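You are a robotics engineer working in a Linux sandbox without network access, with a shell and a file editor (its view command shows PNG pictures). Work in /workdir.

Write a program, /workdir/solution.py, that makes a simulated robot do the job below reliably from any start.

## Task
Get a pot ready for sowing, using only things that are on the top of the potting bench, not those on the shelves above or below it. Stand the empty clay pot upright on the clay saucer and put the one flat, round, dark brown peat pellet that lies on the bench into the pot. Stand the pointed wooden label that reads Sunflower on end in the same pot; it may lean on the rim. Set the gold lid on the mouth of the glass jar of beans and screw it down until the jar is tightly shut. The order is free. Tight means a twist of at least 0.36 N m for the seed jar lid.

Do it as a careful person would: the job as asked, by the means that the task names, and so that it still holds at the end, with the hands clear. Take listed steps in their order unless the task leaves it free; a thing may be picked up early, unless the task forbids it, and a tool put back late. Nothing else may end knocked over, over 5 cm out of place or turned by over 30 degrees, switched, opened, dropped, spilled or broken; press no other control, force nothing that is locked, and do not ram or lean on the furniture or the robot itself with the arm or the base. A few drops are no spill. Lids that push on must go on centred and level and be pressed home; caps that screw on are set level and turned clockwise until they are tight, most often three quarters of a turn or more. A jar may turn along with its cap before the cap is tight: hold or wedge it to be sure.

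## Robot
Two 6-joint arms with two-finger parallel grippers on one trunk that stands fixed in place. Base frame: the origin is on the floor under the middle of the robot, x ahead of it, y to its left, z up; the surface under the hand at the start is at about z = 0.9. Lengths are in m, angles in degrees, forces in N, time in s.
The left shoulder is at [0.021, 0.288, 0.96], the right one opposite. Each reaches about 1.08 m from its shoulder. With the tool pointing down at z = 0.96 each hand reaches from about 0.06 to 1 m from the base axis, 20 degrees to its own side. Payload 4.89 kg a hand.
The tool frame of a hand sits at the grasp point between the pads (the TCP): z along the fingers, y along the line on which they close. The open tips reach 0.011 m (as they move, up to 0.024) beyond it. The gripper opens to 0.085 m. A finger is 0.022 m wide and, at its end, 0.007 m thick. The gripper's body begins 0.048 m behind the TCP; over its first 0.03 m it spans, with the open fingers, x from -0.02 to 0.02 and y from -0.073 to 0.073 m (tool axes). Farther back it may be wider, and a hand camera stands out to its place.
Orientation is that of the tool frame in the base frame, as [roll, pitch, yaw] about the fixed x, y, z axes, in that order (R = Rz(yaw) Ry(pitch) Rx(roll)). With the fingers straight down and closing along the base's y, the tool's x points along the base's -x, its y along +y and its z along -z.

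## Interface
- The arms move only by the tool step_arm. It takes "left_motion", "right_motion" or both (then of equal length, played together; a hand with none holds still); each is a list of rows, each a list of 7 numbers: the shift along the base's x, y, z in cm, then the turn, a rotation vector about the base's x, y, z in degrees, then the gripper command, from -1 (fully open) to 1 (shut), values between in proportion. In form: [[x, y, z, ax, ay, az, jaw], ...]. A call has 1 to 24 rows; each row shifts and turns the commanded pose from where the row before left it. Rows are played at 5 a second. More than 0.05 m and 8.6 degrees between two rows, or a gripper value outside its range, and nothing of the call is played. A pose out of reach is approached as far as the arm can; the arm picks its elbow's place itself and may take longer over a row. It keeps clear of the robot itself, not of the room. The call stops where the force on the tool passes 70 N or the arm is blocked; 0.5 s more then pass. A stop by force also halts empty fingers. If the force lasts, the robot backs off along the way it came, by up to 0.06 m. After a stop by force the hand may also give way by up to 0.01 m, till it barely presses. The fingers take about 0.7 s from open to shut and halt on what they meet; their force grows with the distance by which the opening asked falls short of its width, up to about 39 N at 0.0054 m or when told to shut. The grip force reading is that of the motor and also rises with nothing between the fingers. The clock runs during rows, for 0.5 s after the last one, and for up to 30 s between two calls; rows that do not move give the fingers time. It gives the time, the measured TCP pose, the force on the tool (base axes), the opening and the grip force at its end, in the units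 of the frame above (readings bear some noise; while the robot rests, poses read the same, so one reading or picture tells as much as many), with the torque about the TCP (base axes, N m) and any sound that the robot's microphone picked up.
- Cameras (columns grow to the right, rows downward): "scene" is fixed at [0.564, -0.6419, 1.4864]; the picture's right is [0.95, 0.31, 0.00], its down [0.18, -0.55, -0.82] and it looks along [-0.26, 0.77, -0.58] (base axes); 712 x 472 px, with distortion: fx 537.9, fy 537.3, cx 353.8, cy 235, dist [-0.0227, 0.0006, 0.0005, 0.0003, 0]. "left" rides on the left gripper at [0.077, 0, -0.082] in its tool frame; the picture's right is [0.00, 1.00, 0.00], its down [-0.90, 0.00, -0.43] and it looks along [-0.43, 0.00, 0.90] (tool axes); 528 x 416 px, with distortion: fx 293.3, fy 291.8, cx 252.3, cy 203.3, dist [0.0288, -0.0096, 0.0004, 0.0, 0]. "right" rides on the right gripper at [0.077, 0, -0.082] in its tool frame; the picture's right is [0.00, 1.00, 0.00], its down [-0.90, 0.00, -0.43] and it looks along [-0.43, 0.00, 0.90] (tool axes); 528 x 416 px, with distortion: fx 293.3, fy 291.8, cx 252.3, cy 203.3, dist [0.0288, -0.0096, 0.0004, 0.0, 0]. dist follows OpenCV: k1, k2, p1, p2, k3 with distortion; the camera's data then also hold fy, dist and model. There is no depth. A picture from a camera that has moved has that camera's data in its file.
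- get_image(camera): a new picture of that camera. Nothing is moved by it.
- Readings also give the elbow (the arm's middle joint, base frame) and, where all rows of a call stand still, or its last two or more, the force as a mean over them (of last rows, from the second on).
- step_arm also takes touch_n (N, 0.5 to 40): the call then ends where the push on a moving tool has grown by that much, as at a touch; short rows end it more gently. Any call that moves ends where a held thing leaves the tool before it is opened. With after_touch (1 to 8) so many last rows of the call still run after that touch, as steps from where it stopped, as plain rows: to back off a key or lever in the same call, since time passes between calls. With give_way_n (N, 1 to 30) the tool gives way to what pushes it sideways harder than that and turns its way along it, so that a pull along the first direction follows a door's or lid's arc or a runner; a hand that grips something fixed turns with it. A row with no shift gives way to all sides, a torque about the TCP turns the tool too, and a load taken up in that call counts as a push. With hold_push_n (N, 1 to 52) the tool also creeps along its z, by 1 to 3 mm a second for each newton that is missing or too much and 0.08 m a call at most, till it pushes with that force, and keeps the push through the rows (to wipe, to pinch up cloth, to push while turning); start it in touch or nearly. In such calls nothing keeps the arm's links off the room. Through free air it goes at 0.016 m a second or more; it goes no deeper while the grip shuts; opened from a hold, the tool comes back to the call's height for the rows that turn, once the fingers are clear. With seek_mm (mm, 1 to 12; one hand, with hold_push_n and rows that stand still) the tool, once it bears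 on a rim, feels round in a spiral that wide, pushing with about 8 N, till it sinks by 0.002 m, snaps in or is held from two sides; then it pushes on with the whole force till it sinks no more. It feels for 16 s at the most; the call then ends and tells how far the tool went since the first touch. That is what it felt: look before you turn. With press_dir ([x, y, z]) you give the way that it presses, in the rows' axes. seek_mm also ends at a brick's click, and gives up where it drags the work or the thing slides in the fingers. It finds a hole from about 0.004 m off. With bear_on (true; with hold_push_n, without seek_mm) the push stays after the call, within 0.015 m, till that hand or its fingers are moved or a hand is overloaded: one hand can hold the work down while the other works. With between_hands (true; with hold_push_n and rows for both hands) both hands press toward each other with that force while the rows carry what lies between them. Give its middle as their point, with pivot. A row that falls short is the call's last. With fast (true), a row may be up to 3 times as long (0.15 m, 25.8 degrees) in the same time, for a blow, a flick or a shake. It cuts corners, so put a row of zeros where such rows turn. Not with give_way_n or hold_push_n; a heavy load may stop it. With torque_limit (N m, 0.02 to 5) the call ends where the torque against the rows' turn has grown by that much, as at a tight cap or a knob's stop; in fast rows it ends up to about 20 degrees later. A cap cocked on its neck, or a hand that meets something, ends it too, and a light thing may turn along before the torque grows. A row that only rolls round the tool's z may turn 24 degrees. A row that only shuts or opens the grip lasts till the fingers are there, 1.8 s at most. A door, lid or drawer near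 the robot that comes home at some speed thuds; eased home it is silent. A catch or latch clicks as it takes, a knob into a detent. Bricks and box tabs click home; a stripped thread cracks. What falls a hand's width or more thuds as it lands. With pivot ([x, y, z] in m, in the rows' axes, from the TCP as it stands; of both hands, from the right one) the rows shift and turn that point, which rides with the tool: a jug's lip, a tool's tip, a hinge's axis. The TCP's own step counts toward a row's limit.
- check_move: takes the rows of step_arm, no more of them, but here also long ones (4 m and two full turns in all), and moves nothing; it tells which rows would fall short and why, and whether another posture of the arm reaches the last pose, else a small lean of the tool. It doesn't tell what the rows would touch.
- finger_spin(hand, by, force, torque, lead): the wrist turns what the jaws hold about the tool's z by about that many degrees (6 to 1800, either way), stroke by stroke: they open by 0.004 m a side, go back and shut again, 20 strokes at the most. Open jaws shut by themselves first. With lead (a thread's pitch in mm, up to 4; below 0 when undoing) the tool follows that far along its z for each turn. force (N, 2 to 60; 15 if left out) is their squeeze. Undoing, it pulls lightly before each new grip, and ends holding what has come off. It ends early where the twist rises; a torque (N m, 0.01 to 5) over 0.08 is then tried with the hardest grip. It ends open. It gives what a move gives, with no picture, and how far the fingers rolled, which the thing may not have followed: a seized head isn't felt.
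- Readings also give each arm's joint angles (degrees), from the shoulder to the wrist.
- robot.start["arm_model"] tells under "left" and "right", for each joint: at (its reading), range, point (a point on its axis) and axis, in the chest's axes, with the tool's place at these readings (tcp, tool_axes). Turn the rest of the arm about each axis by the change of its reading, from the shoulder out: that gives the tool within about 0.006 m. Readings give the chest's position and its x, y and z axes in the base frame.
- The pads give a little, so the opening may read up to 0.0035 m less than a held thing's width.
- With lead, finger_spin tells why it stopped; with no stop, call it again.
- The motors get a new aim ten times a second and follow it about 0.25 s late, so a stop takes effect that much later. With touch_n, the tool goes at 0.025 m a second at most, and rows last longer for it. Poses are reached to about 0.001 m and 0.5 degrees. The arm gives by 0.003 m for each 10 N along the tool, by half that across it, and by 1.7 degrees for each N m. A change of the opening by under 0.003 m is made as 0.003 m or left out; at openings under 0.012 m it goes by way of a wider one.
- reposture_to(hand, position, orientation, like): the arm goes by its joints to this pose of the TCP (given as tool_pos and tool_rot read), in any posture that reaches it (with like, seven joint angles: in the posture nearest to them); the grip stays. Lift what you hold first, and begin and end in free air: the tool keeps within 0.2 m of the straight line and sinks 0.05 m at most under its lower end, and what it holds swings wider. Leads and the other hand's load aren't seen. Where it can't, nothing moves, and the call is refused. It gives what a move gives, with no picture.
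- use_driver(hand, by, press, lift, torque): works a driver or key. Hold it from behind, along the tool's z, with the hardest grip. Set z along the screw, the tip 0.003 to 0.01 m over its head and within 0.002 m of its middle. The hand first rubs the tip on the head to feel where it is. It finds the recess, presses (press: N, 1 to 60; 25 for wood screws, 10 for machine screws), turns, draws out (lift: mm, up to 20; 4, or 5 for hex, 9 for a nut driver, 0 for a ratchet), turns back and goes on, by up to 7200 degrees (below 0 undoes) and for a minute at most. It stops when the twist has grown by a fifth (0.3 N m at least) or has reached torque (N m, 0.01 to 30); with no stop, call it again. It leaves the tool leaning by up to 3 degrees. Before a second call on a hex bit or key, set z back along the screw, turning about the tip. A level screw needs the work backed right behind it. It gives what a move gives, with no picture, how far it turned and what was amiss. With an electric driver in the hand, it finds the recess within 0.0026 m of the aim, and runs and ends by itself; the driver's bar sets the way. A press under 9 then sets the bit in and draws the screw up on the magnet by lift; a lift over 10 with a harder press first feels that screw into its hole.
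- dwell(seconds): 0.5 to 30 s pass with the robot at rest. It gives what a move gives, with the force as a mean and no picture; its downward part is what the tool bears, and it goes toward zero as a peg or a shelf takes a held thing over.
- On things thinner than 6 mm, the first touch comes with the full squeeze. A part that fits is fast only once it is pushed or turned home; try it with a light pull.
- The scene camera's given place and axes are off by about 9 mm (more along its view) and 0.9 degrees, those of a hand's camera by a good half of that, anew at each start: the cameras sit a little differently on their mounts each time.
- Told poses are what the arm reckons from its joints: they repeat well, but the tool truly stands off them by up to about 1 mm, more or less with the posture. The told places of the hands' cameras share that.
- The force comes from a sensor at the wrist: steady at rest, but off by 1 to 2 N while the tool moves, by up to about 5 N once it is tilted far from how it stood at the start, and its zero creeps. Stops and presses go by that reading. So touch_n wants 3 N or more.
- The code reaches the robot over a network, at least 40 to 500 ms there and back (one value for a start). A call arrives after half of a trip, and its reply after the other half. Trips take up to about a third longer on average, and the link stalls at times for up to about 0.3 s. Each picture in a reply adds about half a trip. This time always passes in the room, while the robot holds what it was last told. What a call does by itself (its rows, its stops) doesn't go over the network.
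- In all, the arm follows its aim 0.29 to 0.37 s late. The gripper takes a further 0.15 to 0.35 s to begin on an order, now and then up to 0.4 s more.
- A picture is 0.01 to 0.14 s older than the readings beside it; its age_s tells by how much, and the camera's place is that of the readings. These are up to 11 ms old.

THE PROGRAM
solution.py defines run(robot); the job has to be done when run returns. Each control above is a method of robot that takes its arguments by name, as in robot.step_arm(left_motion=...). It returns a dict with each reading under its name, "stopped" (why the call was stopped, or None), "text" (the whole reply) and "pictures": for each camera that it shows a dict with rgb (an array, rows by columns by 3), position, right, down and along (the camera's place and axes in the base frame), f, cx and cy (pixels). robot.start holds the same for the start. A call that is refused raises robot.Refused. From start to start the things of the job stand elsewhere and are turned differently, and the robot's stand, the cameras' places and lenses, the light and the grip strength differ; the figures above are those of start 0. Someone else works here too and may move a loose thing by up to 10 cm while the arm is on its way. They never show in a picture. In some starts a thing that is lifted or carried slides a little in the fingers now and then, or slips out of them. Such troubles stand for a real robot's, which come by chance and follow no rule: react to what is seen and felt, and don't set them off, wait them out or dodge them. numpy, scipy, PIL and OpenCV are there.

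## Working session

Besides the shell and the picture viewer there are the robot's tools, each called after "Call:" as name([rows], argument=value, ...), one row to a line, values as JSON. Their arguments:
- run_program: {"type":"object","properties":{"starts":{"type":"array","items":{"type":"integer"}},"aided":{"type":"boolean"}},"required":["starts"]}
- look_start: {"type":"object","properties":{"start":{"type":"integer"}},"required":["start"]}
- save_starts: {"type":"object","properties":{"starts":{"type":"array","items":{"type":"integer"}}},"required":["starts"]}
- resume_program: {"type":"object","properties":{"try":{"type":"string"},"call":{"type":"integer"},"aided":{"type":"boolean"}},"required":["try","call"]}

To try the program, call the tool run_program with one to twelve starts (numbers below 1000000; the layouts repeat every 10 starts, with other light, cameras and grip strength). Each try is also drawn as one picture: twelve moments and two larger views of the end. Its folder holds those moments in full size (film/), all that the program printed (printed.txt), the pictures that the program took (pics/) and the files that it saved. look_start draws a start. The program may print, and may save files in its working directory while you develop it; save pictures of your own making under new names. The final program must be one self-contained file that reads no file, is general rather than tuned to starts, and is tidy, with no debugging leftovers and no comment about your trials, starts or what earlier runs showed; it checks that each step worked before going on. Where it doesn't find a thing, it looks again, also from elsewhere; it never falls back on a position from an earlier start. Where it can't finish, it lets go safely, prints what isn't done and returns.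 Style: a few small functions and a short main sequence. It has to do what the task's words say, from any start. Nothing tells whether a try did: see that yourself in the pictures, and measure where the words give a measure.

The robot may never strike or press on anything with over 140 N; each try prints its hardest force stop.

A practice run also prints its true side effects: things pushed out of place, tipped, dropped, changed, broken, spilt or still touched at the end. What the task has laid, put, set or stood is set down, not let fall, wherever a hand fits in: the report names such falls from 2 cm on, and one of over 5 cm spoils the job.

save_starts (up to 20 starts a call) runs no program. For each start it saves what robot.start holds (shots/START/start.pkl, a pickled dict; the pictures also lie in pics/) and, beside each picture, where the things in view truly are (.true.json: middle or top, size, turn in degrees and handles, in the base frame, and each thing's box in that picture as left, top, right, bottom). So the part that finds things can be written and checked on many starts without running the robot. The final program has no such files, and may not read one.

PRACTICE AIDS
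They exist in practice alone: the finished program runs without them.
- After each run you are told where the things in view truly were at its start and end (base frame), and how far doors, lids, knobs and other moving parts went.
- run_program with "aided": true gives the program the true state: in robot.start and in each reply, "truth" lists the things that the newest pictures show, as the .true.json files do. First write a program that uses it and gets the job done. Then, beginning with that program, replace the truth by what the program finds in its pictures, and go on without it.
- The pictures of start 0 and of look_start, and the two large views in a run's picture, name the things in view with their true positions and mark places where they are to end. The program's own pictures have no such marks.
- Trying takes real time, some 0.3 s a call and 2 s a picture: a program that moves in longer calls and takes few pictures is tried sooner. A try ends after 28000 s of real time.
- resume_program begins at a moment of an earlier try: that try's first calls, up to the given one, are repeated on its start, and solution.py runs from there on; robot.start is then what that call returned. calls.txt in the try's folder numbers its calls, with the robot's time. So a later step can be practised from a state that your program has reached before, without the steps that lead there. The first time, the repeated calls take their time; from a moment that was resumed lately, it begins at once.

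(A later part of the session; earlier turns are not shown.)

```bash
cd /workdir && cat src/00_head.py src/10_view.py src/15_find.py
```

```text
"""Prepare a pot for sowing and shut the bean jar, with two arms and their hand cameras.

A pose is [x, y, z, yaw, tilt]: the fingers always close along a level line, yaw is their heading and
tilt their lean from straight down towards that heading. The camera is behind or below the fingers.
"""
from collections import namedtuple
from contextlib import suppress

import cv2
import numpy as np
from scipy import ndimage
from scipy.spatial.distance import cdist
from scipy.spatial.transform import Rotation

BENCH = 0.9                        # height of the bench top
SHELF_X, SHELF_Z = 0.64, 1.334     # beyond this x a shelf may hang this low
TALL_CORNERS = ((0.50, -0.47, 1.19), (0.22, -0.55, 1.30))  # the sealer's arm and the seed chest: beyond, right of and under these
WORK_AREA = (0.26, 0.88, -0.50, 0.48)
HOVER = 1.022                      # tool height that clears all things and still fits under the shelf
OPEN, FINGER_WIDTH = 0.085, 0.022
UP = np.array([0.0, 0.0, 1.0])
YAWS = np.arange(-180.0, 180.0, 10.0)
GRID_ORIGIN, GRID_CELL, GRID_SHAPE = np.array([0.20, -0.70, BENCH]), 0.01, (80, 140, 16)

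# Outlines of the round things: (radius, height over the foot) of their rings.
RINGS = {
    "pot": [(0.026, 0.0), (0.040, 0.058), (0.040, 0.074)],
    "saucer": [(0.036, 0.0), (0.052, 0.014)],
    "pellet": [(0.020, 0.0), (0.020, 0.009)],
    "lid": [(0.029, 0.0), (0.029, 0.012)],
    "jar": [(0.029, 0.0), (0.029, 0.072), (0.026, 0.087)],
    "beans": [(0.026, 0.002), (0.026, 0.014)],
    "stack": [(0.036, 0.0), (0.052, 0.014), (0.040, 0.063), (0.040, 0.079)],       # the pot on the saucer
}
LABEL_LENGTH, LABEL_WIDTH, LABEL_POINT = 0.110, 0.018, 0.016
OUTLINE_POINTS = 72

# How things look: the least shares of the outline that fit and that show, then the ranges of their redness, yellowness,
# step in brightness at the outline, spread of brightness, fine grain, and of the share of wood round them.
ANY = (-9.0, 9.0)
LOOKS = {
    "pot": (0.55, 0.5, (0.25, 1.3), ANY, ANY, (0.6, 9.0), ANY, ANY),
    "stack": (0.5, 0.5, (0.25, 1.3), ANY, ANY, (0.6, 9.0), ANY, ANY),
    "saucer": (0.6, 0.35, (0.25, 0.55), (-0.1, 0.2), (-0.5, 0.6), (0.0, 0.6), ANY, ANY),
    "pellet": (0.55, 0.7, (-0.04, 0.15), (-0.19, -0.03), (-1.0, -0.1), (0.0, 0.7), ANY, (0.4, 1.0)),
    "label": (0.77, 0.8, (-0.14, 0.06), (-0.08, 0.1), (0.13, 0.7), ANY, ANY, (0.55, 1.0)),
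    "lid": (0.6, 0.5, (-0.12, 0.2), (0.28, 1.0), ANY, ANY, ANY, ANY),
    "jar": (0.5, 0.5, ANY, (-0.4, 0.05), (-1.0, 0.0), ANY, (0.015, 9.0), ANY),
    "beans": (0.0, 0.8, (0.12, 0.9), (-0.3, 0.08), (-1.6, -0.32), (0.4, 9.0), (0.03, 9.0), (0.5, 1.0)),
}

THINGS = ("pot", "saucer", "pellet", "label", "jar", "lid")
RESTS_ON = {"pot": ("saucer", "pellet", "label"), "saucer": ("pot",)}
ROUGHLY = {"jar": "beans", "pot": "stack"}                 # what a thing is found by where its own outline does not show
SURVEY_SPOTS = ((0.38, 0.32), (0.54, 0.30), (0.54, 0.04), (0.38, 0.04))
FROM_BEHIND, FROM_ABOVE = (0.0, 0.0), (-12.0, 0.058)       # tilt of the hand, and how far it is ahead of what it looks at
POT_FOOT, POT_FLOOR = 0.905, 0.911
POT_DEPTH = 0.031                  # so far below a pinch of its collar, the fingers enclose the pot
IN_POT_Z = 0.996                   # the lowest tool height at which the fingers can still open in the pot
JAR_HOLDS = ((52.0, 0.942), (58.0, 0.952))                 # tilt and height of the hand that holds the jar
SEATED_Z, STROKE, PITCH = 1.0045, 60, 0.003
TIGHT, FIRM = 0.55, 0.43           # the twist (N m) that is aimed at, and the least that will do if the fingers slip
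LABEL_GRIP, LABEL_DEPTH = 0.04, 0.016      # how far from its middle the label is held, and how deep between the fingers
LABEL_TIP, LABEL_TILT = np.array([LABEL_GRIP + LABEL_LENGTH / 2, 0.0, 0.0225 - LABEL_DEPTH]), 70.0

# How things are taken: the opening, the TCP's height over the foot, the least width when held, and balls that cover them.
Grip = namedtuple("Grip", "opening height narrowest balls")
GRIPS = {
    "pot": Grip(OPEN, 0.066, 0.05, [(0, 0, 0.008, 0.042), (0, 0, 0.036, 0.032)]),
    "pellet": Grip(0.06, 0.0245, 0.034, [(x, y, 0.019, 0.012) for x, y in ((0.009, 0), (-0.009, 0), (0, 0.009), (0, -0.009))]),
    "lid": Grip(0.075, 0.0225, 0.054, [(0.018 * np.cos(a), 0.018 * np.sin(a), 0.014, 0.011) for a in np.arange(8) * np.pi / 4]),
    "label": Grip(0.03, 0.0237, 0.014, [(x, 0, 0.022, 0.008) for x in np.linspace(-0.008, 0.088, 7)]),
}


class Setback(Exception):
    """A step did not go as planned and has to be tried again."""


def heading(degrees):
    a = np.radians(degrees)
    return np.stack([np.cos(a), np.sin(a), np.zeros_like(a)], -1)


def wrap(degrees):
    return (degrees + 180.0) % 360.0 - 180.0


def gap(a, b):
    return float(np.hypot(a[0] - b[0], a[1] - b[1]))


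# ---------------------------------------------------------------- pictures

class View:
    """A picture of a hand camera: how base points fall into it, and its colours against the bench's wood."""

    def __init__(self, picture, hand, balls):
        self.picture, self.hand = picture, hand
        self.aim(hand.mount)
        logs = np.log(cv2.GaussianBlur(picture["rgb"].astype(np.float32), (0, 0), 0.8) + 4.0)
        self.hidden = np.zeros(logs.shape[:2], np.float32)
        for centre, radius in balls:
            depth, distance = (centre - self.eye) @ self.axes[2], np.linalg.norm(centre - self.eye)
            if depth > max(0.04, 0.5 * distance):
                cv2.circle(self.hidden, [int(v) for v in self.project(centre)], int(picture["f"] * radius * distance / depth**2), 1.0, -1)
        self.hidden[-22:] = 1.0
        colour = np.dstack([logs[..., 0] - logs[..., 1], logs[..., 1] - logs[..., 2], logs.mean(-1)])
        on_bench = self.sample(np.dstack([colour, self.hidden]), plane((0.38, 0.85, -0.4, 0.3), 0.008, BENCH), 1.0)
        on_bench = on_bench[on_bench[..., 3] < 0.5][:, :3]
        if hand.wood is None:
            hand.wood = np.median(on_bench[:, :2], axis=0)
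        wooden = np.abs(on_bench[:, :2] - hand.wood).max(1) < 0.12
        wood = np.median(on_bench[wooden], axis=0) if wooden.sum() > 50 else np.r_[hand.wood, np.median(colour[..., 2])]
        self.red, self.yellow, self.light = np.moveaxis((colour - wood).astype(np.float32), -1, 0)

    def aim(self, mount):
        told = np.array([self.picture[name] for name in ("right", "down", "along")])
        self.eye = self.picture["position"] + mount[:3] @ told
        self.axes = Rotation.from_rotvec(mount[3:]).as_matrix() @ told

    def project(self, points):
        lens = self.picture
        x, y, z = np.moveaxis((points - self.eye) @ self.axes.T, -1, 0)
        z = np.maximum(z, 1e-4)
        x, y = x / z, y / z
        k1, k2, p1, p2, k3 = lens["dist"]
        r2 = np.minimum(x * x + y * y, 2.0)
        scale = 1 + r2 * (k1 + r2 * (k2 + r2 * k3))
        x, y = np.clip(x, -5, 5), np.clip(y, -5, 5)
        x, y = x * scale + 2 * p1 * x * y + p2 * (r2 + 2 * x * x), y * scale + p1 * (r2 + 2 * y * y) + 2 * p2 * x * y
        return np.stack([lens["f"] * x + lens["cx"], lens["fy"] * y + lens["cy"]], -1)

    def sample(self, image, points, outside=0.0):
        """The image's values at a grid (rows, columns, 3) of base points."""
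        return pick(image, self.project(points), outside)

    def likeness(self, name):
        """For each pixel: about 0 on the bare wood, 1 or more for the thing's colour."""
        if name in ("pot", "saucer", "stack", "beans"):
            return np.clip(self.red / 0.3, 0, 1.5)
        if name == "lid":
            return np.clip(self.yellow / 0.35, 0, 2) * (self.red > -0.2)
        if name == "pellet":
            tint = np.clip((self.red - self.yellow) / 0.15, -0.5, 1.2) * (self.red < 0.2)
            return 0.6 * tint + 0.4 * np.clip(-self.light / 0.55, -1, 1.1)
        if name == "jar":
            return np.clip(-(self.red + self.yellow + self.light) / 0.7, -1, 1.5)
        return np.clip(self.light / 0.25, -4, 3)

    def hide(self, points):
        """Count what lies behind the hull of points as not seen."""
        corners = cv2.convexHull(self.project(points).astype(np.int32))
        cv2.fillConvexPoly(self.hidden, corners, 1.0)

    def sees(self, points):
        return self.sample(self.hidden, points, 1.0) < 0.01


def pick(image, pixels, outside=0.0):
    return cv2.remap(image, pixels.astype(np.float32), None, cv2.INTER_LINEAR, borderValue=(outside,) * 4)


def plane(area, cell, z):
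    x, y = np.meshgrid(np.arange(area[0], area[1], cell), np.arange(area[2], area[3], cell), indexing="ij")
    return np.stack([x, y, np.full_like(x, z)], -1)


# ---------------------------------------------------------------- finding things

def top_of(name):
    return RINGS[name][-1][1] if name in RINGS else 0.003


def radius_of(name):
    return max(radius for radius, _ in RINGS[name]) if name in RINGS else LABEL_WIDTH / 2


def body(name, place):
    """Points whose hull is a thing that stands or lies at a place (x, y, z of the foot, yaw)."""
    if name == "label":
        end, side = LABEL_LENGTH / 2, LABEL_WIDTH / 2
        corners = np.array([(end, 0), (end - LABEL_POINT, side), (-end, side), (-end, -side), (end - LABEL_POINT, -side)])
        return place[:3] + top_of(name) * UP + corners @ heading(place[3] + np.array([0.0, 90.0]))
    circle = heading(np.arange(0.0, 360.0, 5.0))
    return np.vstack([place[:3] + radius * circle + height * UP for radius, height in RINGS[name]])


def solve(misfit, start, tolerance):
    """Parameters near start that make the misfits small; those well over the tolerance count for little."""
    values = np.array(start, float)
    for slacks in ((6, 4, 3, 2, 1.5, 1), (1, 1, 1, 1)):
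        errors, step = misfit(values), np.zeros(len(values))
        slopes = np.stack([(misfit(values + 0.1 * unit) - errors) / 0.1 for unit in np.eye(len(values))], 1)
        for slack in slacks:
            weighted = slopes.T / (1 + ((errors + slopes @ step) / (slack * tolerance))**2)
            step = -np.linalg.solve(weighted @ slopes, weighted @ errors)
        values += step
    return values


def hull(view, points):
    """The corners of the hull of points in a picture, and the lengths and directions of the sides after them."""
    corners = cv2.convexHull(view.project(points).astype(np.float32))[:, 0].astype(float)
    sides = np.roll(corners, -1, 0) - corners
    lengths = np.linalg.norm(sides, axis=1) + 1e-9
    return corners, lengths, sides / lengths[:, None]


def outline(view, points):
    """Evenly spread pixels round the hull of points, and the outward normals there."""
    corners, lengths, along = hull(view, points)
    ends = np.cumsum(lengths)
    at = (np.arange(OUTLINE_POINTS) + 0.5) / OUTLINE_POINTS * ends[-1]
    k = np.searchsorted(ends, at)
    return corners[k] + along[k] * (at - ends[k] + lengths[k])[:, None], along[k, ::-1] * [1, -1]


class Edges:
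    """The steps in a picture's likeness to a thing that lie within reach (pixels) of its expected outline."""

    def __init__(self, view, likeness, points, reach):
        self.view = view
        pixels, normals = outline(view, points)
        offsets = np.arange(-reach - 2, reach + 2.1, 0.5)
        across = pixels[:, None] + offsets[:, None] * normals[:, None]
        seen = pick(view.hidden, across, 1.0).max(1) < 0.01
        profiles = pick(likeness, across)
        falls = (profiles[:, :-8] + profiles[:, 2:-6] - profiles[:, 6:-2] - profiles[:, 8:]) / 2
        offsets = offsets[4:-4]
        peak = (falls * (1 - 0.4 * (offsets / reach)**2)).argmax(1)
        strength = falls[np.arange(len(falls)), peak]
        weights = np.maximum(falls - 0.5 * strength[:, None], 1e-9) * (np.abs(offsets - offsets[peak, None]) <= 2.5)
        found = seen & (strength > 0.2)
        self.pixels = (pixels + normals * (weights @ offsets / weights.sum(1))[:, None])[found]
        shares = 1 / np.sum(normals @ normals.T > 0.95, 1)          # each side counts alike, however short it is
        self.seen = seen @ shares / shares.sum()
        self.shares = shares[found] / max(seen @ shares, 1e-6)

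    def misfit(self, points):
        """How far (pixels) each step lies outside the outline of points."""
        corners, _, along = hull(self.view, points)
        normals = along[:, ::-1] * [1, -1]
        return (self.pixels @ normals.T - np.sum(corners * normals, 1)).max(1)


def between_ends(view, place):
    """A label's place, shifted along it and perhaps turned round, so that its blunt end and its point match."""
    across, shifts, best = np.linspace(-0.007, 0.007, 8), np.arange(-0.04, 0.04, 0.001), (-np.inf, place)
    for yaw in (place[3], place[3] + 180):
        ahead, aside = heading(yaw + np.array([0.0, 90.0]))
        steps = []
        for end, depth in ((-LABEL_LENGTH / 2, -0.002), (LABEL_LENGTH / 2 - np.abs(across) * 2 * LABEL_POINT / LABEL_WIDTH, 0.003)):
            rim = place[:3] + top_of("label") * UP + (shifts[:, None] + end + 0 * across)[..., None] * ahead + across[:, None] * aside
            step = view.sample(view.light, rim - depth * ahead) - view.sample(view.light, rim + depth * ahead)
            steps.append(np.percentile(step, 30, axis=1))
        score = np.minimum(*(ndimage.maximum_filter1d(step, 7) for step in steps)) + 0.1 * sum(steps)
        if score.max() > best[0]:
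            best = score.max(), np.r_[place[:3] + shifts[score.argmax()] * ahead, yaw]
    return best[1]


class Sighting:
    """A thing's outline fitted to a picture; fit and seen are the shares of it that match and that show."""

    def __init__(self, view, name, guess):
        self.view, self.name, self.place, self.fit, self.seen = view, name, np.array(guess, float), 0.0, 0.0
        if name == "beans":
            self.fit, self.seen = 1.0, view.sees(body(name, guess)[None]).mean()
            return
        likeness = view.likeness(name)
        if name in ("pot", "saucer", "stack", "lid"):
            likeness = likeness * np.exp(view.light)       # so weighted, shadows do not shift a colour's edge
        change = np.zeros(4)
        for reach in (11, 7, 3):
            if name == "label" and reach == 7:
                self.place, change[3] = between_ends(view, self.place), 0.0
            change[:3] = 0.0
            self.edges = Edges(view, likeness, self.shape(change), reach)
            if len(self.edges.pixels) < 15:
                return
            change = solve(self.misfit, change, reach / 5)
            change = np.clip(change, -15, 15)
            self.place += [change[0] / 1000, change[1] / 1000, 0.0, change[2]]
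        size = np.ptp(view.project(body(name, self.place)), axis=0).min()
        leeway = 200 / size + (2.5 if view.hand.calibrated else 8.0)
        misfit = self.edges.misfit(self.shape([0, 0, 0, np.clip(change[3], -leeway, leeway)]))
        self.fit, self.seen = self.edges.shares @ (np.abs(misfit) < 1.0 + 0.006 * size), self.edges.seen

    def shape(self, change):
        """The thing's points, shifted (mm), turned (degrees) and enlarged (per cent)."""
        points = body(self.name, self.place + [change[0] / 1000, change[1] / 1000, 0.0, change[2]])
        return points + (points - points.mean(0)) * change[3] / 100

    def misfit(self, change):
        return np.r_[self.edges.misfit(self.shape(change)), change * [0.01, 0.01, 0.01, 0.1]]

    def convincing(self):
        """Whether the outline fits and the colours inside and round it are those of the thing."""
        view, (least_fit, least_seen, *limits) = self.view, LOOKS[self.name]
        if self.fit < least_fit or self.seen < least_seen:
            return False
        pixels, normals = outline(view, body(self.name, self.place))
        middle = pixels.mean(0)
        maps = np.dstack([view.red, view.yellow, view.light, view.hidden])
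        inside = middle + (pixels - middle) * np.array([0.15, 0.35, 0.55, 0.75])[:, None, None]
        grain = np.median(np.abs(pick(view.light - cv2.GaussianBlur(view.light, (0, 0), 2), inside)))
        face, around = (pick(maps, at, 1.0) for at in (inside, pixels + normals * np.array([5, 7])[:, None, None]))
        steps = (face[-1] - around[0])[face[-1, :, 3] + around[0, :, 3] < 0.01, 2]
        if len(steps) < 10:
            return False
        face, around = face[face[..., 3] < 0.01], around[around[..., 3] < 0.01]
        measures = (*np.median(face[:, :2], axis=0), np.median(steps), np.ptp(np.percentile(face[:, 2], [10, 90])), grain,
                    np.mean(np.abs(around[:, :2]).max(1) < 0.15))
        return all(low <= value <= high for value, (low, high) in zip(measures, limits))


def stencils(name, cell):
    """Masks of a thing's face and of its surroundings as seen from above, with the yaw that they stand for."""
    x, y = np.mgrid[-0.07:0.0701:cell, -0.07:0.0701:cell]
    if name != "label":
        beyond = np.hypot(x, y) - RINGS[name][-1][0]
        yield beyond < -0.002, (beyond > 0.003) & (beyond < 0.012), 0.0
        return
    for yaw in range(0, 180, 6):
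        along, across = np.abs(np.tensordot(heading(yaw + np.array([0.0, 90.0]))[:, :2], [x, y], 1))
        beyond = np.maximum(along - LABEL_LENGTH / 2, across - LABEL_WIDTH / 2)
        yield beyond < -0.001, (beyond > 0.001) & (beyond < 0.007), yaw


def candidates(view, name, area, foot):
    """The few places in an area where a picture is most like a thing."""
    cell = 0.0025
    points = plane(np.add(area, [-0.07, 0.07, -0.07, 0.07]), cell, foot + top_of(name))
    seen = view.sees(points).astype(np.float32)
    likeness = view.sample(view.likeness(name), points)
    if name in ("label", "pellet"):
        seen *= view.sample(np.maximum(np.abs(view.red), np.abs(view.yellow)), points) < 0.22
    elif name == "beans":
        likeness = np.minimum(likeness, view.sample(-view.light / 0.5, points)).clip(0, 0.8)
    scores, yaws = [], []
    for *masks, yaw in stencils(name, cell):
        shares = [cv2.filter2D(seen, -1, mask / mask.sum()) for mask in masks]
        face, around = (cv2.filter2D(np.minimum(likeness, 1.2) * seen, -1, mask / mask.sum()) / (share + 0.02) for mask, share in zip(masks, shares))
        scores.append((face - around) * (shares[0] > 0.6) * (shares[1] > 0.4))
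        yaws.append(yaw)
    score, yaw = np.max(scores, 0), np.array(yaws)[np.argmax(scores, 0)]
    peaks = (score == ndimage.maximum_filter(score, 15)) & (score > 0.3)
    peaks &= (points[..., :2] > area[::2]).all(-1) & (points[..., :2] < area[1::2]).all(-1)
    order = np.argsort(-score[peaks])[:10 if name == "label" else 5]
    return [np.array([x, y, foot, angle]) for (x, y, _), angle in zip(points[peaks][order], yaw[peaks][order])]


def find(view, name, area=WORK_AREA, foot=BENCH):
    """The best sighting of a thing in an area of a picture, or None."""
    sightings = [Sighting(view, name, guess) for guess in candidates(view, name, area, foot)]
    return max((s for s in sightings if s.convincing()), key=lambda s: s.fit * s.seen, default=None)


def front_edge(view):
    """The x of the bench's front edge: the innermost strong step from the darker floor to the top."""
    points = plane((0.22, 0.46, view.eye[1] - 0.22, view.eye[1] + 0.22), 0.002, BENCH)
    light = np.ma.array(view.sample(view.light, points), mask=~view.sees(points))
    steps = np.ma.median(light[4:] - light[:-4], axis=1).filled(0.0)
    peaks = (steps == ndimage.maximum_filter1d(steps, 9)) & (steps >= min(max(0.4 * steps.max(), 0.13), steps.max()))
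    return points[2:-2, 0, 0][peaks][-1] + 0.003


def fit_mount(sightings):
    """The camera's mount that makes sightings of one thing from several sides agree, and the misfit (pixels) left."""
    name, place = sightings[0].name, np.mean([s.place for s in sightings], 0)
    place[3] = sightings[0].place[3]
    units = np.array([0.001] * 3 + [0.003] * 3)

    def misfit(values):
        points = body(name, place + [values[6] / 1000, values[7] / 1000, 0.0, values[8]])
        for sighting in sightings:
            sighting.view.aim(values[:6] * units)
        errors = [s.edges.misfit(points) - values[9] for s in sightings]
        return np.concatenate(errors + [values * ([0.1] * 3 + [0.25] * 3 + [0.01] * 3 + [1.0])])

    values = solve(misfit, solve(misfit, np.zeros(10), 5.0), 0.8)
    return values[:6] * units, np.median(np.abs(misfit(values)))
```

```bash
cd /workdir && cat src/20_arm.py src/30_room.py src/35_look.py
```

```text
# ---------------------------------------------------------------- arm model

def tool_axes(poses):
    """Rotation matrices (columns: the tool's x, y, z) of poses."""
    ahead, tilt = heading(poses[..., 3]), np.radians(poses[..., 4:5])
    y, z = np.cross(UP, ahead), ahead * np.sin(tilt) - UP * np.cos(tilt)
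    return np.stack([np.cross(y, z), y, z], -1)


def tip_reach(opening):
    """How far the fingertips reach beyond the TCP."""
    return np.interp(opening, [0.018, 0.03, 0.04, 0.058, 0.07, 0.085], [0.0243, 0.0237, 0.0225, 0.0192, 0.0161, 0.0106])


def hand_balls(opening):
    """The gripper, its camera and the wrist as balls (x, y, z, radius) in the tool frame."""
    half, tip = opening / 2, tip_reach(opening)
    balls = [(0, 0, -0.075, 0.025), (-0.044, 0, -0.107, 0.022), (0.083, 0, -0.094, 0.019)]
    balls += [(0, 0, z, 0.041) for z in (-0.125, -0.16, -0.2, -0.235, -0.261)]
    for s in (-1, 1):
        balls += [(x, s * (half + 0.005), z, 0.006) for x in (-0.006, 0.006) for z in (tip - 0.006, tip - 0.022)]
        balls += [(0, s * (half + 0.013), -0.038, 0.019), (0, s * 0.05, -0.058, 0.021), (0, s * 0.048, -0.082, 0.021)]
    return np.array(balls)


def arm_balls(sign, poses, tool_balls):
    """Centres and radii of balls that cover an arm at poses, and how far (m) its joints are from their limits."""
    axes = tool_axes(poses)
    shoulder = np.array([0.06, 0.42 * sign, 0.96])
    wrist = poses[..., :3] - 0.242 * axes[..., 2]
    out = wrist - shoulder
    offset = np.arcsin(np.clip(0.134 / np.hypot(out[..., 0], out[..., 1]), -1, 1))
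    radial = heading(np.degrees(np.arctan2(out[..., 1], out[..., 0]) + sign * offset))
    inward = sign * np.cross(radial, UP)
    link = sign * np.cross(inward, axes[..., 2])
    bend = np.linalg.norm(link, axis=-1)
    link = link / bend[..., None]
    knuckle = wrist - 0.1 * link
    forearm_end = knuckle - 0.127 * inward
    far, high = np.sum((forearm_end - shoulder) * radial, -1), forearm_end[..., 2] - shoulder[2]
    span = np.hypot(far, high)
    lift = np.arctan2(high, far) + np.arccos(np.clip((span**2 + 0.425**2 - 0.392**2) / (0.85 * span), -1, 1))
    elbow = shoulder + 0.425 * (np.cos(lift)[..., None] * radial + np.sin(lift)[..., None] * UP)
    roll = np.arccos(np.clip(-np.sum(axes[..., 0] * link, -1), -1, 1))
    upper = 0.138 * inward
    crest = knuckle - 0.058 * link + 0.03 * UP             # the end of the knuckle's housing, which rises as the hand leans
    tubes = [(wrist, knuckle, 2, 0.045), (knuckle, forearm_end, 3, 0.048), (forearm_end, elbow, 7, 0.046),
             (elbow, elbow + upper, 2, 0.064), (elbow + upper, shoulder + upper, 5, 0.062), (knuckle, crest, 1, 0.018)]
    links = np.stack([a + (b - a) * (i + 1) / n for a, b, n, _ in tubes for i in range(n)], -2)
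    hand = poses[..., None, :3] + np.einsum("...ij,kj->...ki", axes, tool_balls[:, :3])
    folded = (np.linalg.norm(hand[..., None, :, :] - links[..., 4:7, None, :], axis=-1) - tool_balls[:, 3]).min((-2, -1))
    slack = np.min([0.808 - span, span - 0.2, far - 0.1, (bend - 0.3) / 4, (np.radians(168) - roll) / 2, folded - 0.082], axis=0)
    radii = np.r_[tool_balls[:, 3], [r for _, _, n, r in tubes for _ in range(n)]]
    return np.concatenate([hand, links], -2), radii, slack


def between(waypoints, count):
    """Poses spread along the straight pieces through waypoints (..., n, 5), count to a piece."""
    share = np.linspace(0, 1, count + 1)[1:, None]
    starts, ends = waypoints[..., :-1, None, :], waypoints[..., 1:, None, :]
    return (starts + (ends - starts) * share).reshape(*waypoints.shape[:-2], -1, 5)


class Hand:
    """One arm: its readings, its straight moves and its camera."""

    def __init__(self, robot, side):
        self.robot, self.side, self.sign = robot, side, 1 if side == "left" else -1
        self.reply, self.home = robot.start, np.array([0.34, 0.40 * self.sign, 1.16, 0.0, 0.0])
        self.asked_place, self.asked_turn, self.asked_width = self.read("tool_pos"), self.turn, OPEN
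        self.holds = None                  # the name of what it carries
        self.origin = None                 # the pose at which it took that
        self.least_span = 0                # a held pot that spans less of the picture has slid down
        self.load = np.zeros((0, 4))       # balls that cover what it holds, in the tool frame
        self.mount = np.zeros(6)           # correction of the camera's place and turn, in its own axes
        self.calibrated = False
        self.wood = None                   # the bench's colour as this camera shows it

    def read(self, name):
        return np.array(self.reply[f"{self.side}_{name}"])

    @property
    def width(self):
        return float(self.read("grip_width"))

    @property
    def turn(self):
        return Rotation.from_euler("xyz", self.read("tool_rot"), degrees=True)

    @property
    def pose(self):
        _, y, z = self.turn.as_matrix().T
        yaw = np.degrees(np.arctan2(-y[0], y[1]))
        return self.unwound([*self.read("tool_pos"), yaw, np.degrees(np.arctan2(z @ heading(yaw), -z[2]))])

    def middle_yaw(self, point):
        """The yaw at which the wrist, over a point, is midway between its stops."""
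        dx, dy = point[..., 0] - 0.06, point[..., 1] - 0.42 * self.sign
        return np.degrees(np.arctan2(dy, dx) + self.sign * np.arcsin(np.clip(0.134 / np.hypot(dx, dy), -1, 1)))

    def unwound(self, pose):
        """The pose with its yaw counted so that turning to it does not cross the wrist's stop."""
        pose = np.array(pose, float)
        pose[..., 3] = self.middle_yaw(pose) + wrap(pose[..., 3] - self.middle_yaw(pose))
        return pose

    def grips(self):
        return self.width > GRIPS[self.holds].narrowest

    def picture(self):
        return self.robot.get_image(camera=self.side)["pictures"][self.side]

    def clay_span(self):
        """Over how many columns a held pot reaches at the foot of the camera's picture."""
        red, green, _ = np.log(self.picture()["rgb"][-25:-15, 70:-70].mean(0) + 4.0).T
        return np.ptp(np.r_[np.flatnonzero(red - green > self.wood[0] + 0.15), len(red) // 2])

    def balls(self, poses, opening=None):
        opening = self.width if opening is None else opening
        return arm_balls(self.sign, poses, np.vstack([hand_balls(opening), self.load]))

    def motion(self, steps):
        jaw = float(np.clip(1 - 2 * self.asked_width / OPEN, -1, 1))
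        return {f"{self.side}_motion": [[*(100 * float(v) for v in step[:3]), *map(float, step[3:]), jaw] for step in steps]}

    def play(self, steps, **options):
        """Play rows (shift in m, turn in degrees). Returns why the robot stopped early, or None."""
        for first in range(0, len(steps), 24):
            self.reply = self.robot.step_arm(**self.motion(steps[first:first + 24]), **options)
            if self.reply["stopped"] or "hold_push_n" in options:
                self.asked_place, self.asked_turn = self.read("tool_pos"), self.turn
                return self.reply["stopped"]
        for step in np.array(steps, float):
            self.asked_place, self.asked_turn = self.asked_place + step[:3], Rotation.from_rotvec(step[3:], degrees=True) * self.asked_turn
        return None

    def steps_to(self, goal, pace, swing=7.5):
        """Rows that lead straight to a pose by at most pace (m) and swing (degrees) each."""
        start, goal = np.r_[self.asked_place, self.pose[3:]], self.unwound(goal)
        askew = self.asked_turn * Rotation.from_matrix(tool_axes(start)).inv()
        change = goal - start
        count = int(max(np.linalg.norm(change[:3]) / pace, (np.linalg.norm(change[3:]) + np.degrees(askew.magnitude())) / swing)) + 1
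        poses = np.vstack([start, between(np.array([start, goal]), count)])
        turns = Rotation.from_rotvec(np.linspace(askew.as_rotvec(), 0, count + 1)) * Rotation.from_matrix(tool_axes(poses))
        return np.hstack([np.diff(poses[:, :3], axis=0), (turns[1:] * turns[:-1].inv()).as_rotvec(degrees=True)])

    def glide(self, goal, pace=0.03):
        """A move that must be within reach and must not meet anything. A held pot is looked at every few centimetres."""
        if "fall short" in self.robot.check_move(**self.motion(self.steps_to(goal, 0.08, 20.0)))["text"]:
            raise Setback(f"the {self.side} arm does not reach that way")
        steps = self.steps_to(goal, pace)
        leg = 2 if self.least_span else len(steps)
        for first in range(0, len(steps), leg):
            stopped = self.play(steps[first:first + leg])
            if stopped or (self.least_span and self.clay_span() < self.least_span):
                self.least_span = 0
                raise Setback(stopped or "the pot has slid down in the fingers")
        if np.linalg.norm(self.read("tool_pos") - self.asked_place) > 0.0025:
            self.asked_place, self.asked_turn = self.read("tool_pos"), self.turn

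    def feel(self, goal, pace=0.002, force=4.0):
        """Go slowly towards a pose. Returns whether the tool touched something on the way."""
        return bool(self.play(self.steps_to(goal, pace), touch_n=force))

    def grip(self, width):
        if width != self.asked_width:
            self.asked_width = width
            self.play(np.zeros((1, 6)))
        return self.width


def shifted(poses, offsets):
    poses = np.array(poses, float)
    poses[..., :3] += offsets
    return poses


# ---------------------------------------------------------------- keeping clear

class Room:
    """Both hands and what is known of the bench: the things of the job and the clutter round them."""

    def __init__(self, robot):
        self.robot, self.left, self.right = robot, Hand(robot, "left"), Hand(robot, "right")
        self.places = {}                               # name -> [x, y, z of the foot, yaw] of what no hand holds
        self.clutter = np.ones(GRID_SHAPE)             # distance from each cell to other things on the bench
        self.front = None                              # the x of the bench's front edge
        self.settled = set()                           # the things that are where the job wants them
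        self.lost = set(THINGS)                        # those that have to be searched for
        self.empty_floor = None                        # the tone of the pot's floor with nothing on it
        self.setbacks = 0
        self.random = np.random.default_rng(0)

    def other(self, hand):
        return self.right if hand is self.left else self.left

    def map_clutter(self, views):
        """Clutter is what stands on the bench, is no thing of the job and shows bare wood in none of the views."""
        self.front = np.median([front_edge(view) for view in views if view.eye[0] < 0.35])
        cells = GRID_ORIGIN + (np.moveaxis(np.indices(GRID_SHAPE), 0, -1) + 0.5) * GRID_CELL
        rows = cells.reshape(GRID_SHAPE[0], -1, 3)
        shown, bare = np.zeros((2, *rows.shape[:2]), bool)
        for view in views:
            wood = (np.maximum(np.abs(view.red), np.abs(view.yellow)) < 0.1) & (view.light > -1.0)
            seen = view.sees(rows)
            shown |= seen
            bare |= seen & (view.sample(cv2.erode(wood.astype(np.float32), np.ones((7, 7))), rows) > 0.99)
        solid = (shown & ~bare).reshape(GRID_SHAPE) & (cells[..., 0] > self.front + 0.02)
        for name, place in self.places.items():
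            solid &= np.hypot(cells[..., 0] - place[0], cells[..., 1] - place[1]) > radius_of(name) + 0.02
        solid = np.logical_and.accumulate(ndimage.binary_opening(solid, np.ones((2, 2, 1))), axis=2)
        solid[..., 9:] |= ndimage.binary_dilation(solid[..., 9:], np.ones((7, 7, 1)))      # tall things may overhang
        self.clutter = ndimage.distance_transform_edt(~solid, GRID_CELL) - GRID_CELL / 2

    def from_things(self, points, ignore):
        """Distance of points from the things of the job, taken as upright cylinders."""
        x, y, z = np.moveaxis(points, -1, 0)
        nearest = np.ones(x.shape)
        for name, place in self.places.items():
            radius, top = radius_of(name), place[2] + top_of(name)
            if name == "label" and place[2] > BENCH:
                radius, top = 0.032, place[2] + LABEL_LENGTH
            if name not in ignore:
                nearest = np.minimum(nearest, past_corner(np.hypot(x - place[0], y - place[1]) - radius, z - top))
        return nearest

    def clearance(self, hand, poses, ignore=(), opening=None, other=None):
        """Least distance (m) of an arm at poses from the sure obstacles, and its nearness to the roughly known clutter."""
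        centres, radii, slack = hand.balls(poses, opening)
        x, y, z = np.moveaxis(centres, -1, 0)
        caps = 0.028 * (radii > 0.047)                 # the joints' housings stand out from the links
        room = np.min([2 * past_corner(SHELF_Z - z, SHELF_X - x) - radii, 0.89 - x, 0.66 - np.abs(y) + np.maximum(0.25 - x, 0),
                       z - BENCH + 0.015 * (radii < 0.015) + np.maximum(0.2 - x, 0) - caps, self.from_things(centres, ignore) - caps], axis=0)
        if "arm" not in ignore:
            others, sizes, _ = other or self.other(hand).balls(self.other(hand).pose)
            apart = cdist(centres.reshape(-1, 3), others) - sizes * np.where(sizes > 0.042, 1.25, 1.0)
            room = np.minimum(room, apart.min(1).reshape(room.shape))
        cells = np.moveaxis((centres - GRID_ORIGIN) / GRID_CELL - 0.5, -1, 0)
        clutter = ndimage.map_coordinates(self.clutter, cells, order=1, mode="nearest") + np.maximum(cells[2] - GRID_SHAPE[2], 0) * GRID_CELL
        nearness = np.clip(1 - (clutter - radii - caps) / 0.015, 0, 3) * np.interp(z - radii, [0.95, 1.0], [0.6, 0.08])
        for far, side, top in TALL_CORNERS:
            nearness += np.clip((np.min([x - far, side - y, top - z], axis=0) + radii + caps) / 0.05, 0, 2)**2
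        return np.minimum((room - radii).min(-1), slack + 0.008), nearness.max(-1)

    def risk(self, hand, poses, **conditions):
        """0 for poses with room to spare, about 1 at a touch, and over 10 beyond."""
        sure, nearness = self.clearance(hand, poses, **conditions)
        return np.maximum(1 - sure / 0.015, 0)**2 + nearness + 10.0 * (sure < 0)

    def fall(self, hand, poses):
        """A cost that keeps what a hand carries low, and over the bench."""
        if not hand.holds:
            return 0.0
        middle = poses[..., :3] + tool_axes(poses) @ hand.load[:, :3].mean(0)
        return 20 * (poses[..., 2] - BENCH) + 300 * np.maximum(self.front + 0.02 - middle[..., 0], 0)

    def choose(self, costs, what):
        """The index of the lowest cost. After setbacks chance has a say, so that a new try differs from the last."""
        if costs.min() >= 10:
            raise Setback(f"no room to {what}")
        return np.argmin(costs + self.random.random(len(costs)) * min(0.1 * self.setbacks, 0.4))

    def route(self, hand, goal, ignore):
        """Waypoints of a clear way to a pose: straight, or bent at two points found by a random search."""
        start, goal = hand.pose, hand.unwound(goal)
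        count = int(max(np.linalg.norm((goal - start)[:3]) / 0.04, np.abs(goal - start)[3:].max() / 18, 6))
        best = start + (goal - start) * np.linspace(0, 1, 4)[:, None]
        ends = self.risk(hand, np.array([start, goal]), ignore=ignore)
        if self.risk(hand, between(best, count), ignore=ignore).max() <= ends.max() + 0.02 < 1:
            return [goal]
        for spread in (1.0, 1.0, 0.6, 0.4, 0.25, 0.15, 0.08):
            ways = np.repeat(best[None], 100, 0)
            noise = self.random.normal(size=(99, 2, 5)) * (self.random.random((99, 2, 5)) < 0.6)
            ways[1:, 1:3] += noise * spread * [0.12, 0.12, 0.05, 45, 25]
            ways[..., 2] = np.maximum(ways[..., 2], min(start[2], goal[2]))
            ways[..., 4] = np.clip(ways[..., 4], *sorted((start[4], goal[4])))
            ways[:, 1:3] = hand.unwound(ways[:, 1:3])
            poses = between(ways, count)
            pieces = np.linalg.norm(np.diff(ways, axis=1) * [1, 1, 1, 0.001, 0.002], axis=-1)
            risks = self.risk(hand, poses, ignore=ignore)
            costs = np.repeat(pieces / count, count, 1) * (1 + 20 * risks + self.fall(hand, poses))
            best = ways[(costs.sum(1) + risks.max(1)).argmin()]
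        sure = self.clearance(hand, np.vstack([start, between(best, 2 * count)]), ignore=ignore)[0]
        if sure.min() < min(sure[0], 0) - 0.001:
            raise Setback(f"no clear way for the {hand.side} hand")
        return best[1:]

    def go(self, hand, goal, ignore=()):
        for waypoint in self.route(hand, goal, ignore):
            hand.glide(waypoint, 0.02 if hand.holds else 0.045)

    def park(self, hand):
        if np.linalg.norm(hand.pose[:3] - hand.home[:3]) > 0.02:
            self.go(hand, hand.home)


def past_corner(a, b):
    """Distance from a square corner for a point that lies a and b outside its two faces."""
    return np.where((a > 0) & (b > 0), np.hypot(a, b), np.maximum(a, b))


def poses_at(point, yaws, tilt=0.0, ahead=0.0):
    """Poses of the given yaws whose TCP lies so far ahead of a point."""
    yaws = np.asarray(yaws, float)
    return np.column_stack([point[:3] + ahead * heading(yaws), yaws, np.full(len(yaws), tilt)])


def at_height(poses, z):
    poses = np.array(poses, float)
    poses[..., 2] = z
    return poses


# ---------------------------------------------------------------- looking

def look(room, hand):
    balls = []
    for arm, margin in ((hand, 0.005), (room.other(hand), 0.0)):
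        centres, radii, _ = arm.balls(arm.pose)
        balls += zip(centres, radii + margin)
    return View(hand.picture(), hand, balls)


def around(place, reach=0.135):
    return np.clip(np.repeat(place[:2], 2) + np.array([-1, 1, -1, 1]) * reach, np.repeat(WORK_AREA[::2], 2), np.repeat(WORK_AREA[1::2], 2))


def spot(view, name, area=WORK_AREA):
    """A sighting that tells at least roughly where a thing is, or None."""
    sighting = None if name == "jar" else find(view, name, area)
    return sighting or (find(view, ROUGHLY[name], area) if name in ROUGHLY else None)


def search(room, names):
    """Look over the bench from above for things, in each round from other spots. The first round maps the clutter too."""
    best, views = {}, []
    for scatter in (0.0, 0.0, 1.0, 1.0, 1.0, 1.0):
        hand = room.right if len(views) % 8 else room.left
        room.park(room.other(hand))
        for x, y in SURVEY_SPOTS:
            pose = np.array([x, y * hand.sign, 1.17, 0.0, 0.0]) + room.random.uniform(-1, 1, 5) * [0.02, 0.07, 0.03, 50, 0] * scatter
            room.go(hand, pose)
            views.append(look(room, hand))
            for name in names:
                sighting = spot(views[-1], name)
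                worth = sighting.fit * sighting.seen / np.linalg.norm(views[-1].eye - sighting.place[:3]) if sighting else 0.0
                if worth > best.get(name, 0.0):
                    best[name], room.places[name] = worth, at_height(sighting.place, POT_FOOT if sighting.name == "stack" else BENCH)
                    room.lost -= {name}
        if len(views) == 8 and not room.front:
            room.map_clutter(views)
        if room.front and len(best) == len(names):
            return


def notice(room, view, name):
    """Sight a thing near its last place, and note any other loose thing in the picture that has been moved."""
    for other, place in list(room.places.items()):
        if other != name and other not in room.settled:
            sighting = spot(view, other, around(place))
            if sighting and gap(sighting.place, place) > 0.02:
                room.places[other] = sighting.place
    place = room.places[name]
    sighting = find(view, name, around(place), place[2])
    rough = sighting or spot(view, name, around(place))
    if rough:
        room.places[name] = at_height(rough.place, place[2])
    return sighting


def awkwardness(room, hand, poses, name):
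    """A small cost for turning the wrist far, and for having another thing between the camera and this one."""
    sight = at_height(poses[:, :3] - 0.04 * heading(poses[:, 3]), room.places[name][2] + 0.06)
    turning = np.abs(hand.unwound(poses)[:, 3] - hand.pose[3])
    return turning / 1500 + 0.3 * np.clip(1 - room.from_things(sight, (name, *RESTS_ON.get(name, ()))) / 0.025, 0, 1)


def locate(room, hand, name, stance=FROM_BEHIND, z=HOVER, yaws=YAWS):
    """Look at a thing from close by until it is where the hand expected it; after a miss, from higher up and another side."""
    missed, lost = [], False
    for _ in range(7):
        place = room.places[name]
        poses = poses_at(at_height(place, z), yaws, *stance)
        if lost:
            poses = np.vstack([poses_at(at_height(place, height), YAWS, ahead=0.02) for height in (HOVER, HOVER + 0.08)])
        costs = room.risk(hand, poses) + awkwardness(room, hand, poses, name) + 3 * (1.2 - poses[:, 2]) * lost
        costs += sum(0.4 * np.maximum(1 - np.abs(wrap(poses[:, 3] - yaw)) / 70, 0) for yaw in missed)
        room.go(hand, poses[room.choose(costs, f"look at the {name}")])
        sighting = notice(room, look(room, hand), name)
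        good_view = not lost or (len(missed) > 1 and stance != FROM_ABOVE)
        if sighting and good_view and gap(sighting.place, place) < (0.005 if stance == FROM_ABOVE else 0.012):
            return sighting
        lost = room.places[name] is place
        missed += [hand.pose[3]] * (not sighting)
    room.lost |= {name}
    raise Setback(f"the {name} is not to be seen")


def calibrate(room, hand, names):
    """Find how a camera truly sits on its hand, from views of one thing from several sides and heights."""
    names = [name for name in names if name not in room.lost]
    if not names:
        raise Setback(f"nothing to set the {hand.side} camera by")
    name, poses, sightings = names[room.setbacks % len(names)], [], []
    room.park(room.other(hand))
    locate(room, hand, name)
    for turn, z, ahead in ((0, HOVER, 0.0), (0, 0.965, 0.0), (-100, HOVER, 0.0), (100, HOVER, 0.0), (50, HOVER, 0.04)):
        options = poses_at(at_height(room.places[name], z), YAWS, ahead=ahead)
        costs = room.risk(hand, options) + np.abs(wrap(YAWS - hand.middle_yaw(room.places[name]) - turn)) / 100
        poses += [options[costs.argmin()]] * int(costs.min() < 3)
    for pose in poses + poses[:1]:         # the first view is taken again, as the thing must not have been moved meanwhile
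        room.go(hand, pose)
        sightings.append(notice(room, look(room, hand), name))
        if not sightings[-1] or gap(sightings[0].place, sightings[-1].place) > 0.04:
            break
    if len(sightings) > 4 and all(sightings) and gap(sightings[0].place, sightings[-1].place) < 0.002:
        mount, misfit = fit_mount(sightings)
        if misfit < 0.6 and np.linalg.norm(mount[3:]) < 0.05:
            hand.mount, hand.calibrated = mount, True
            return
    raise Setback(f"the {hand.side} camera could not be set by the {name}")
```

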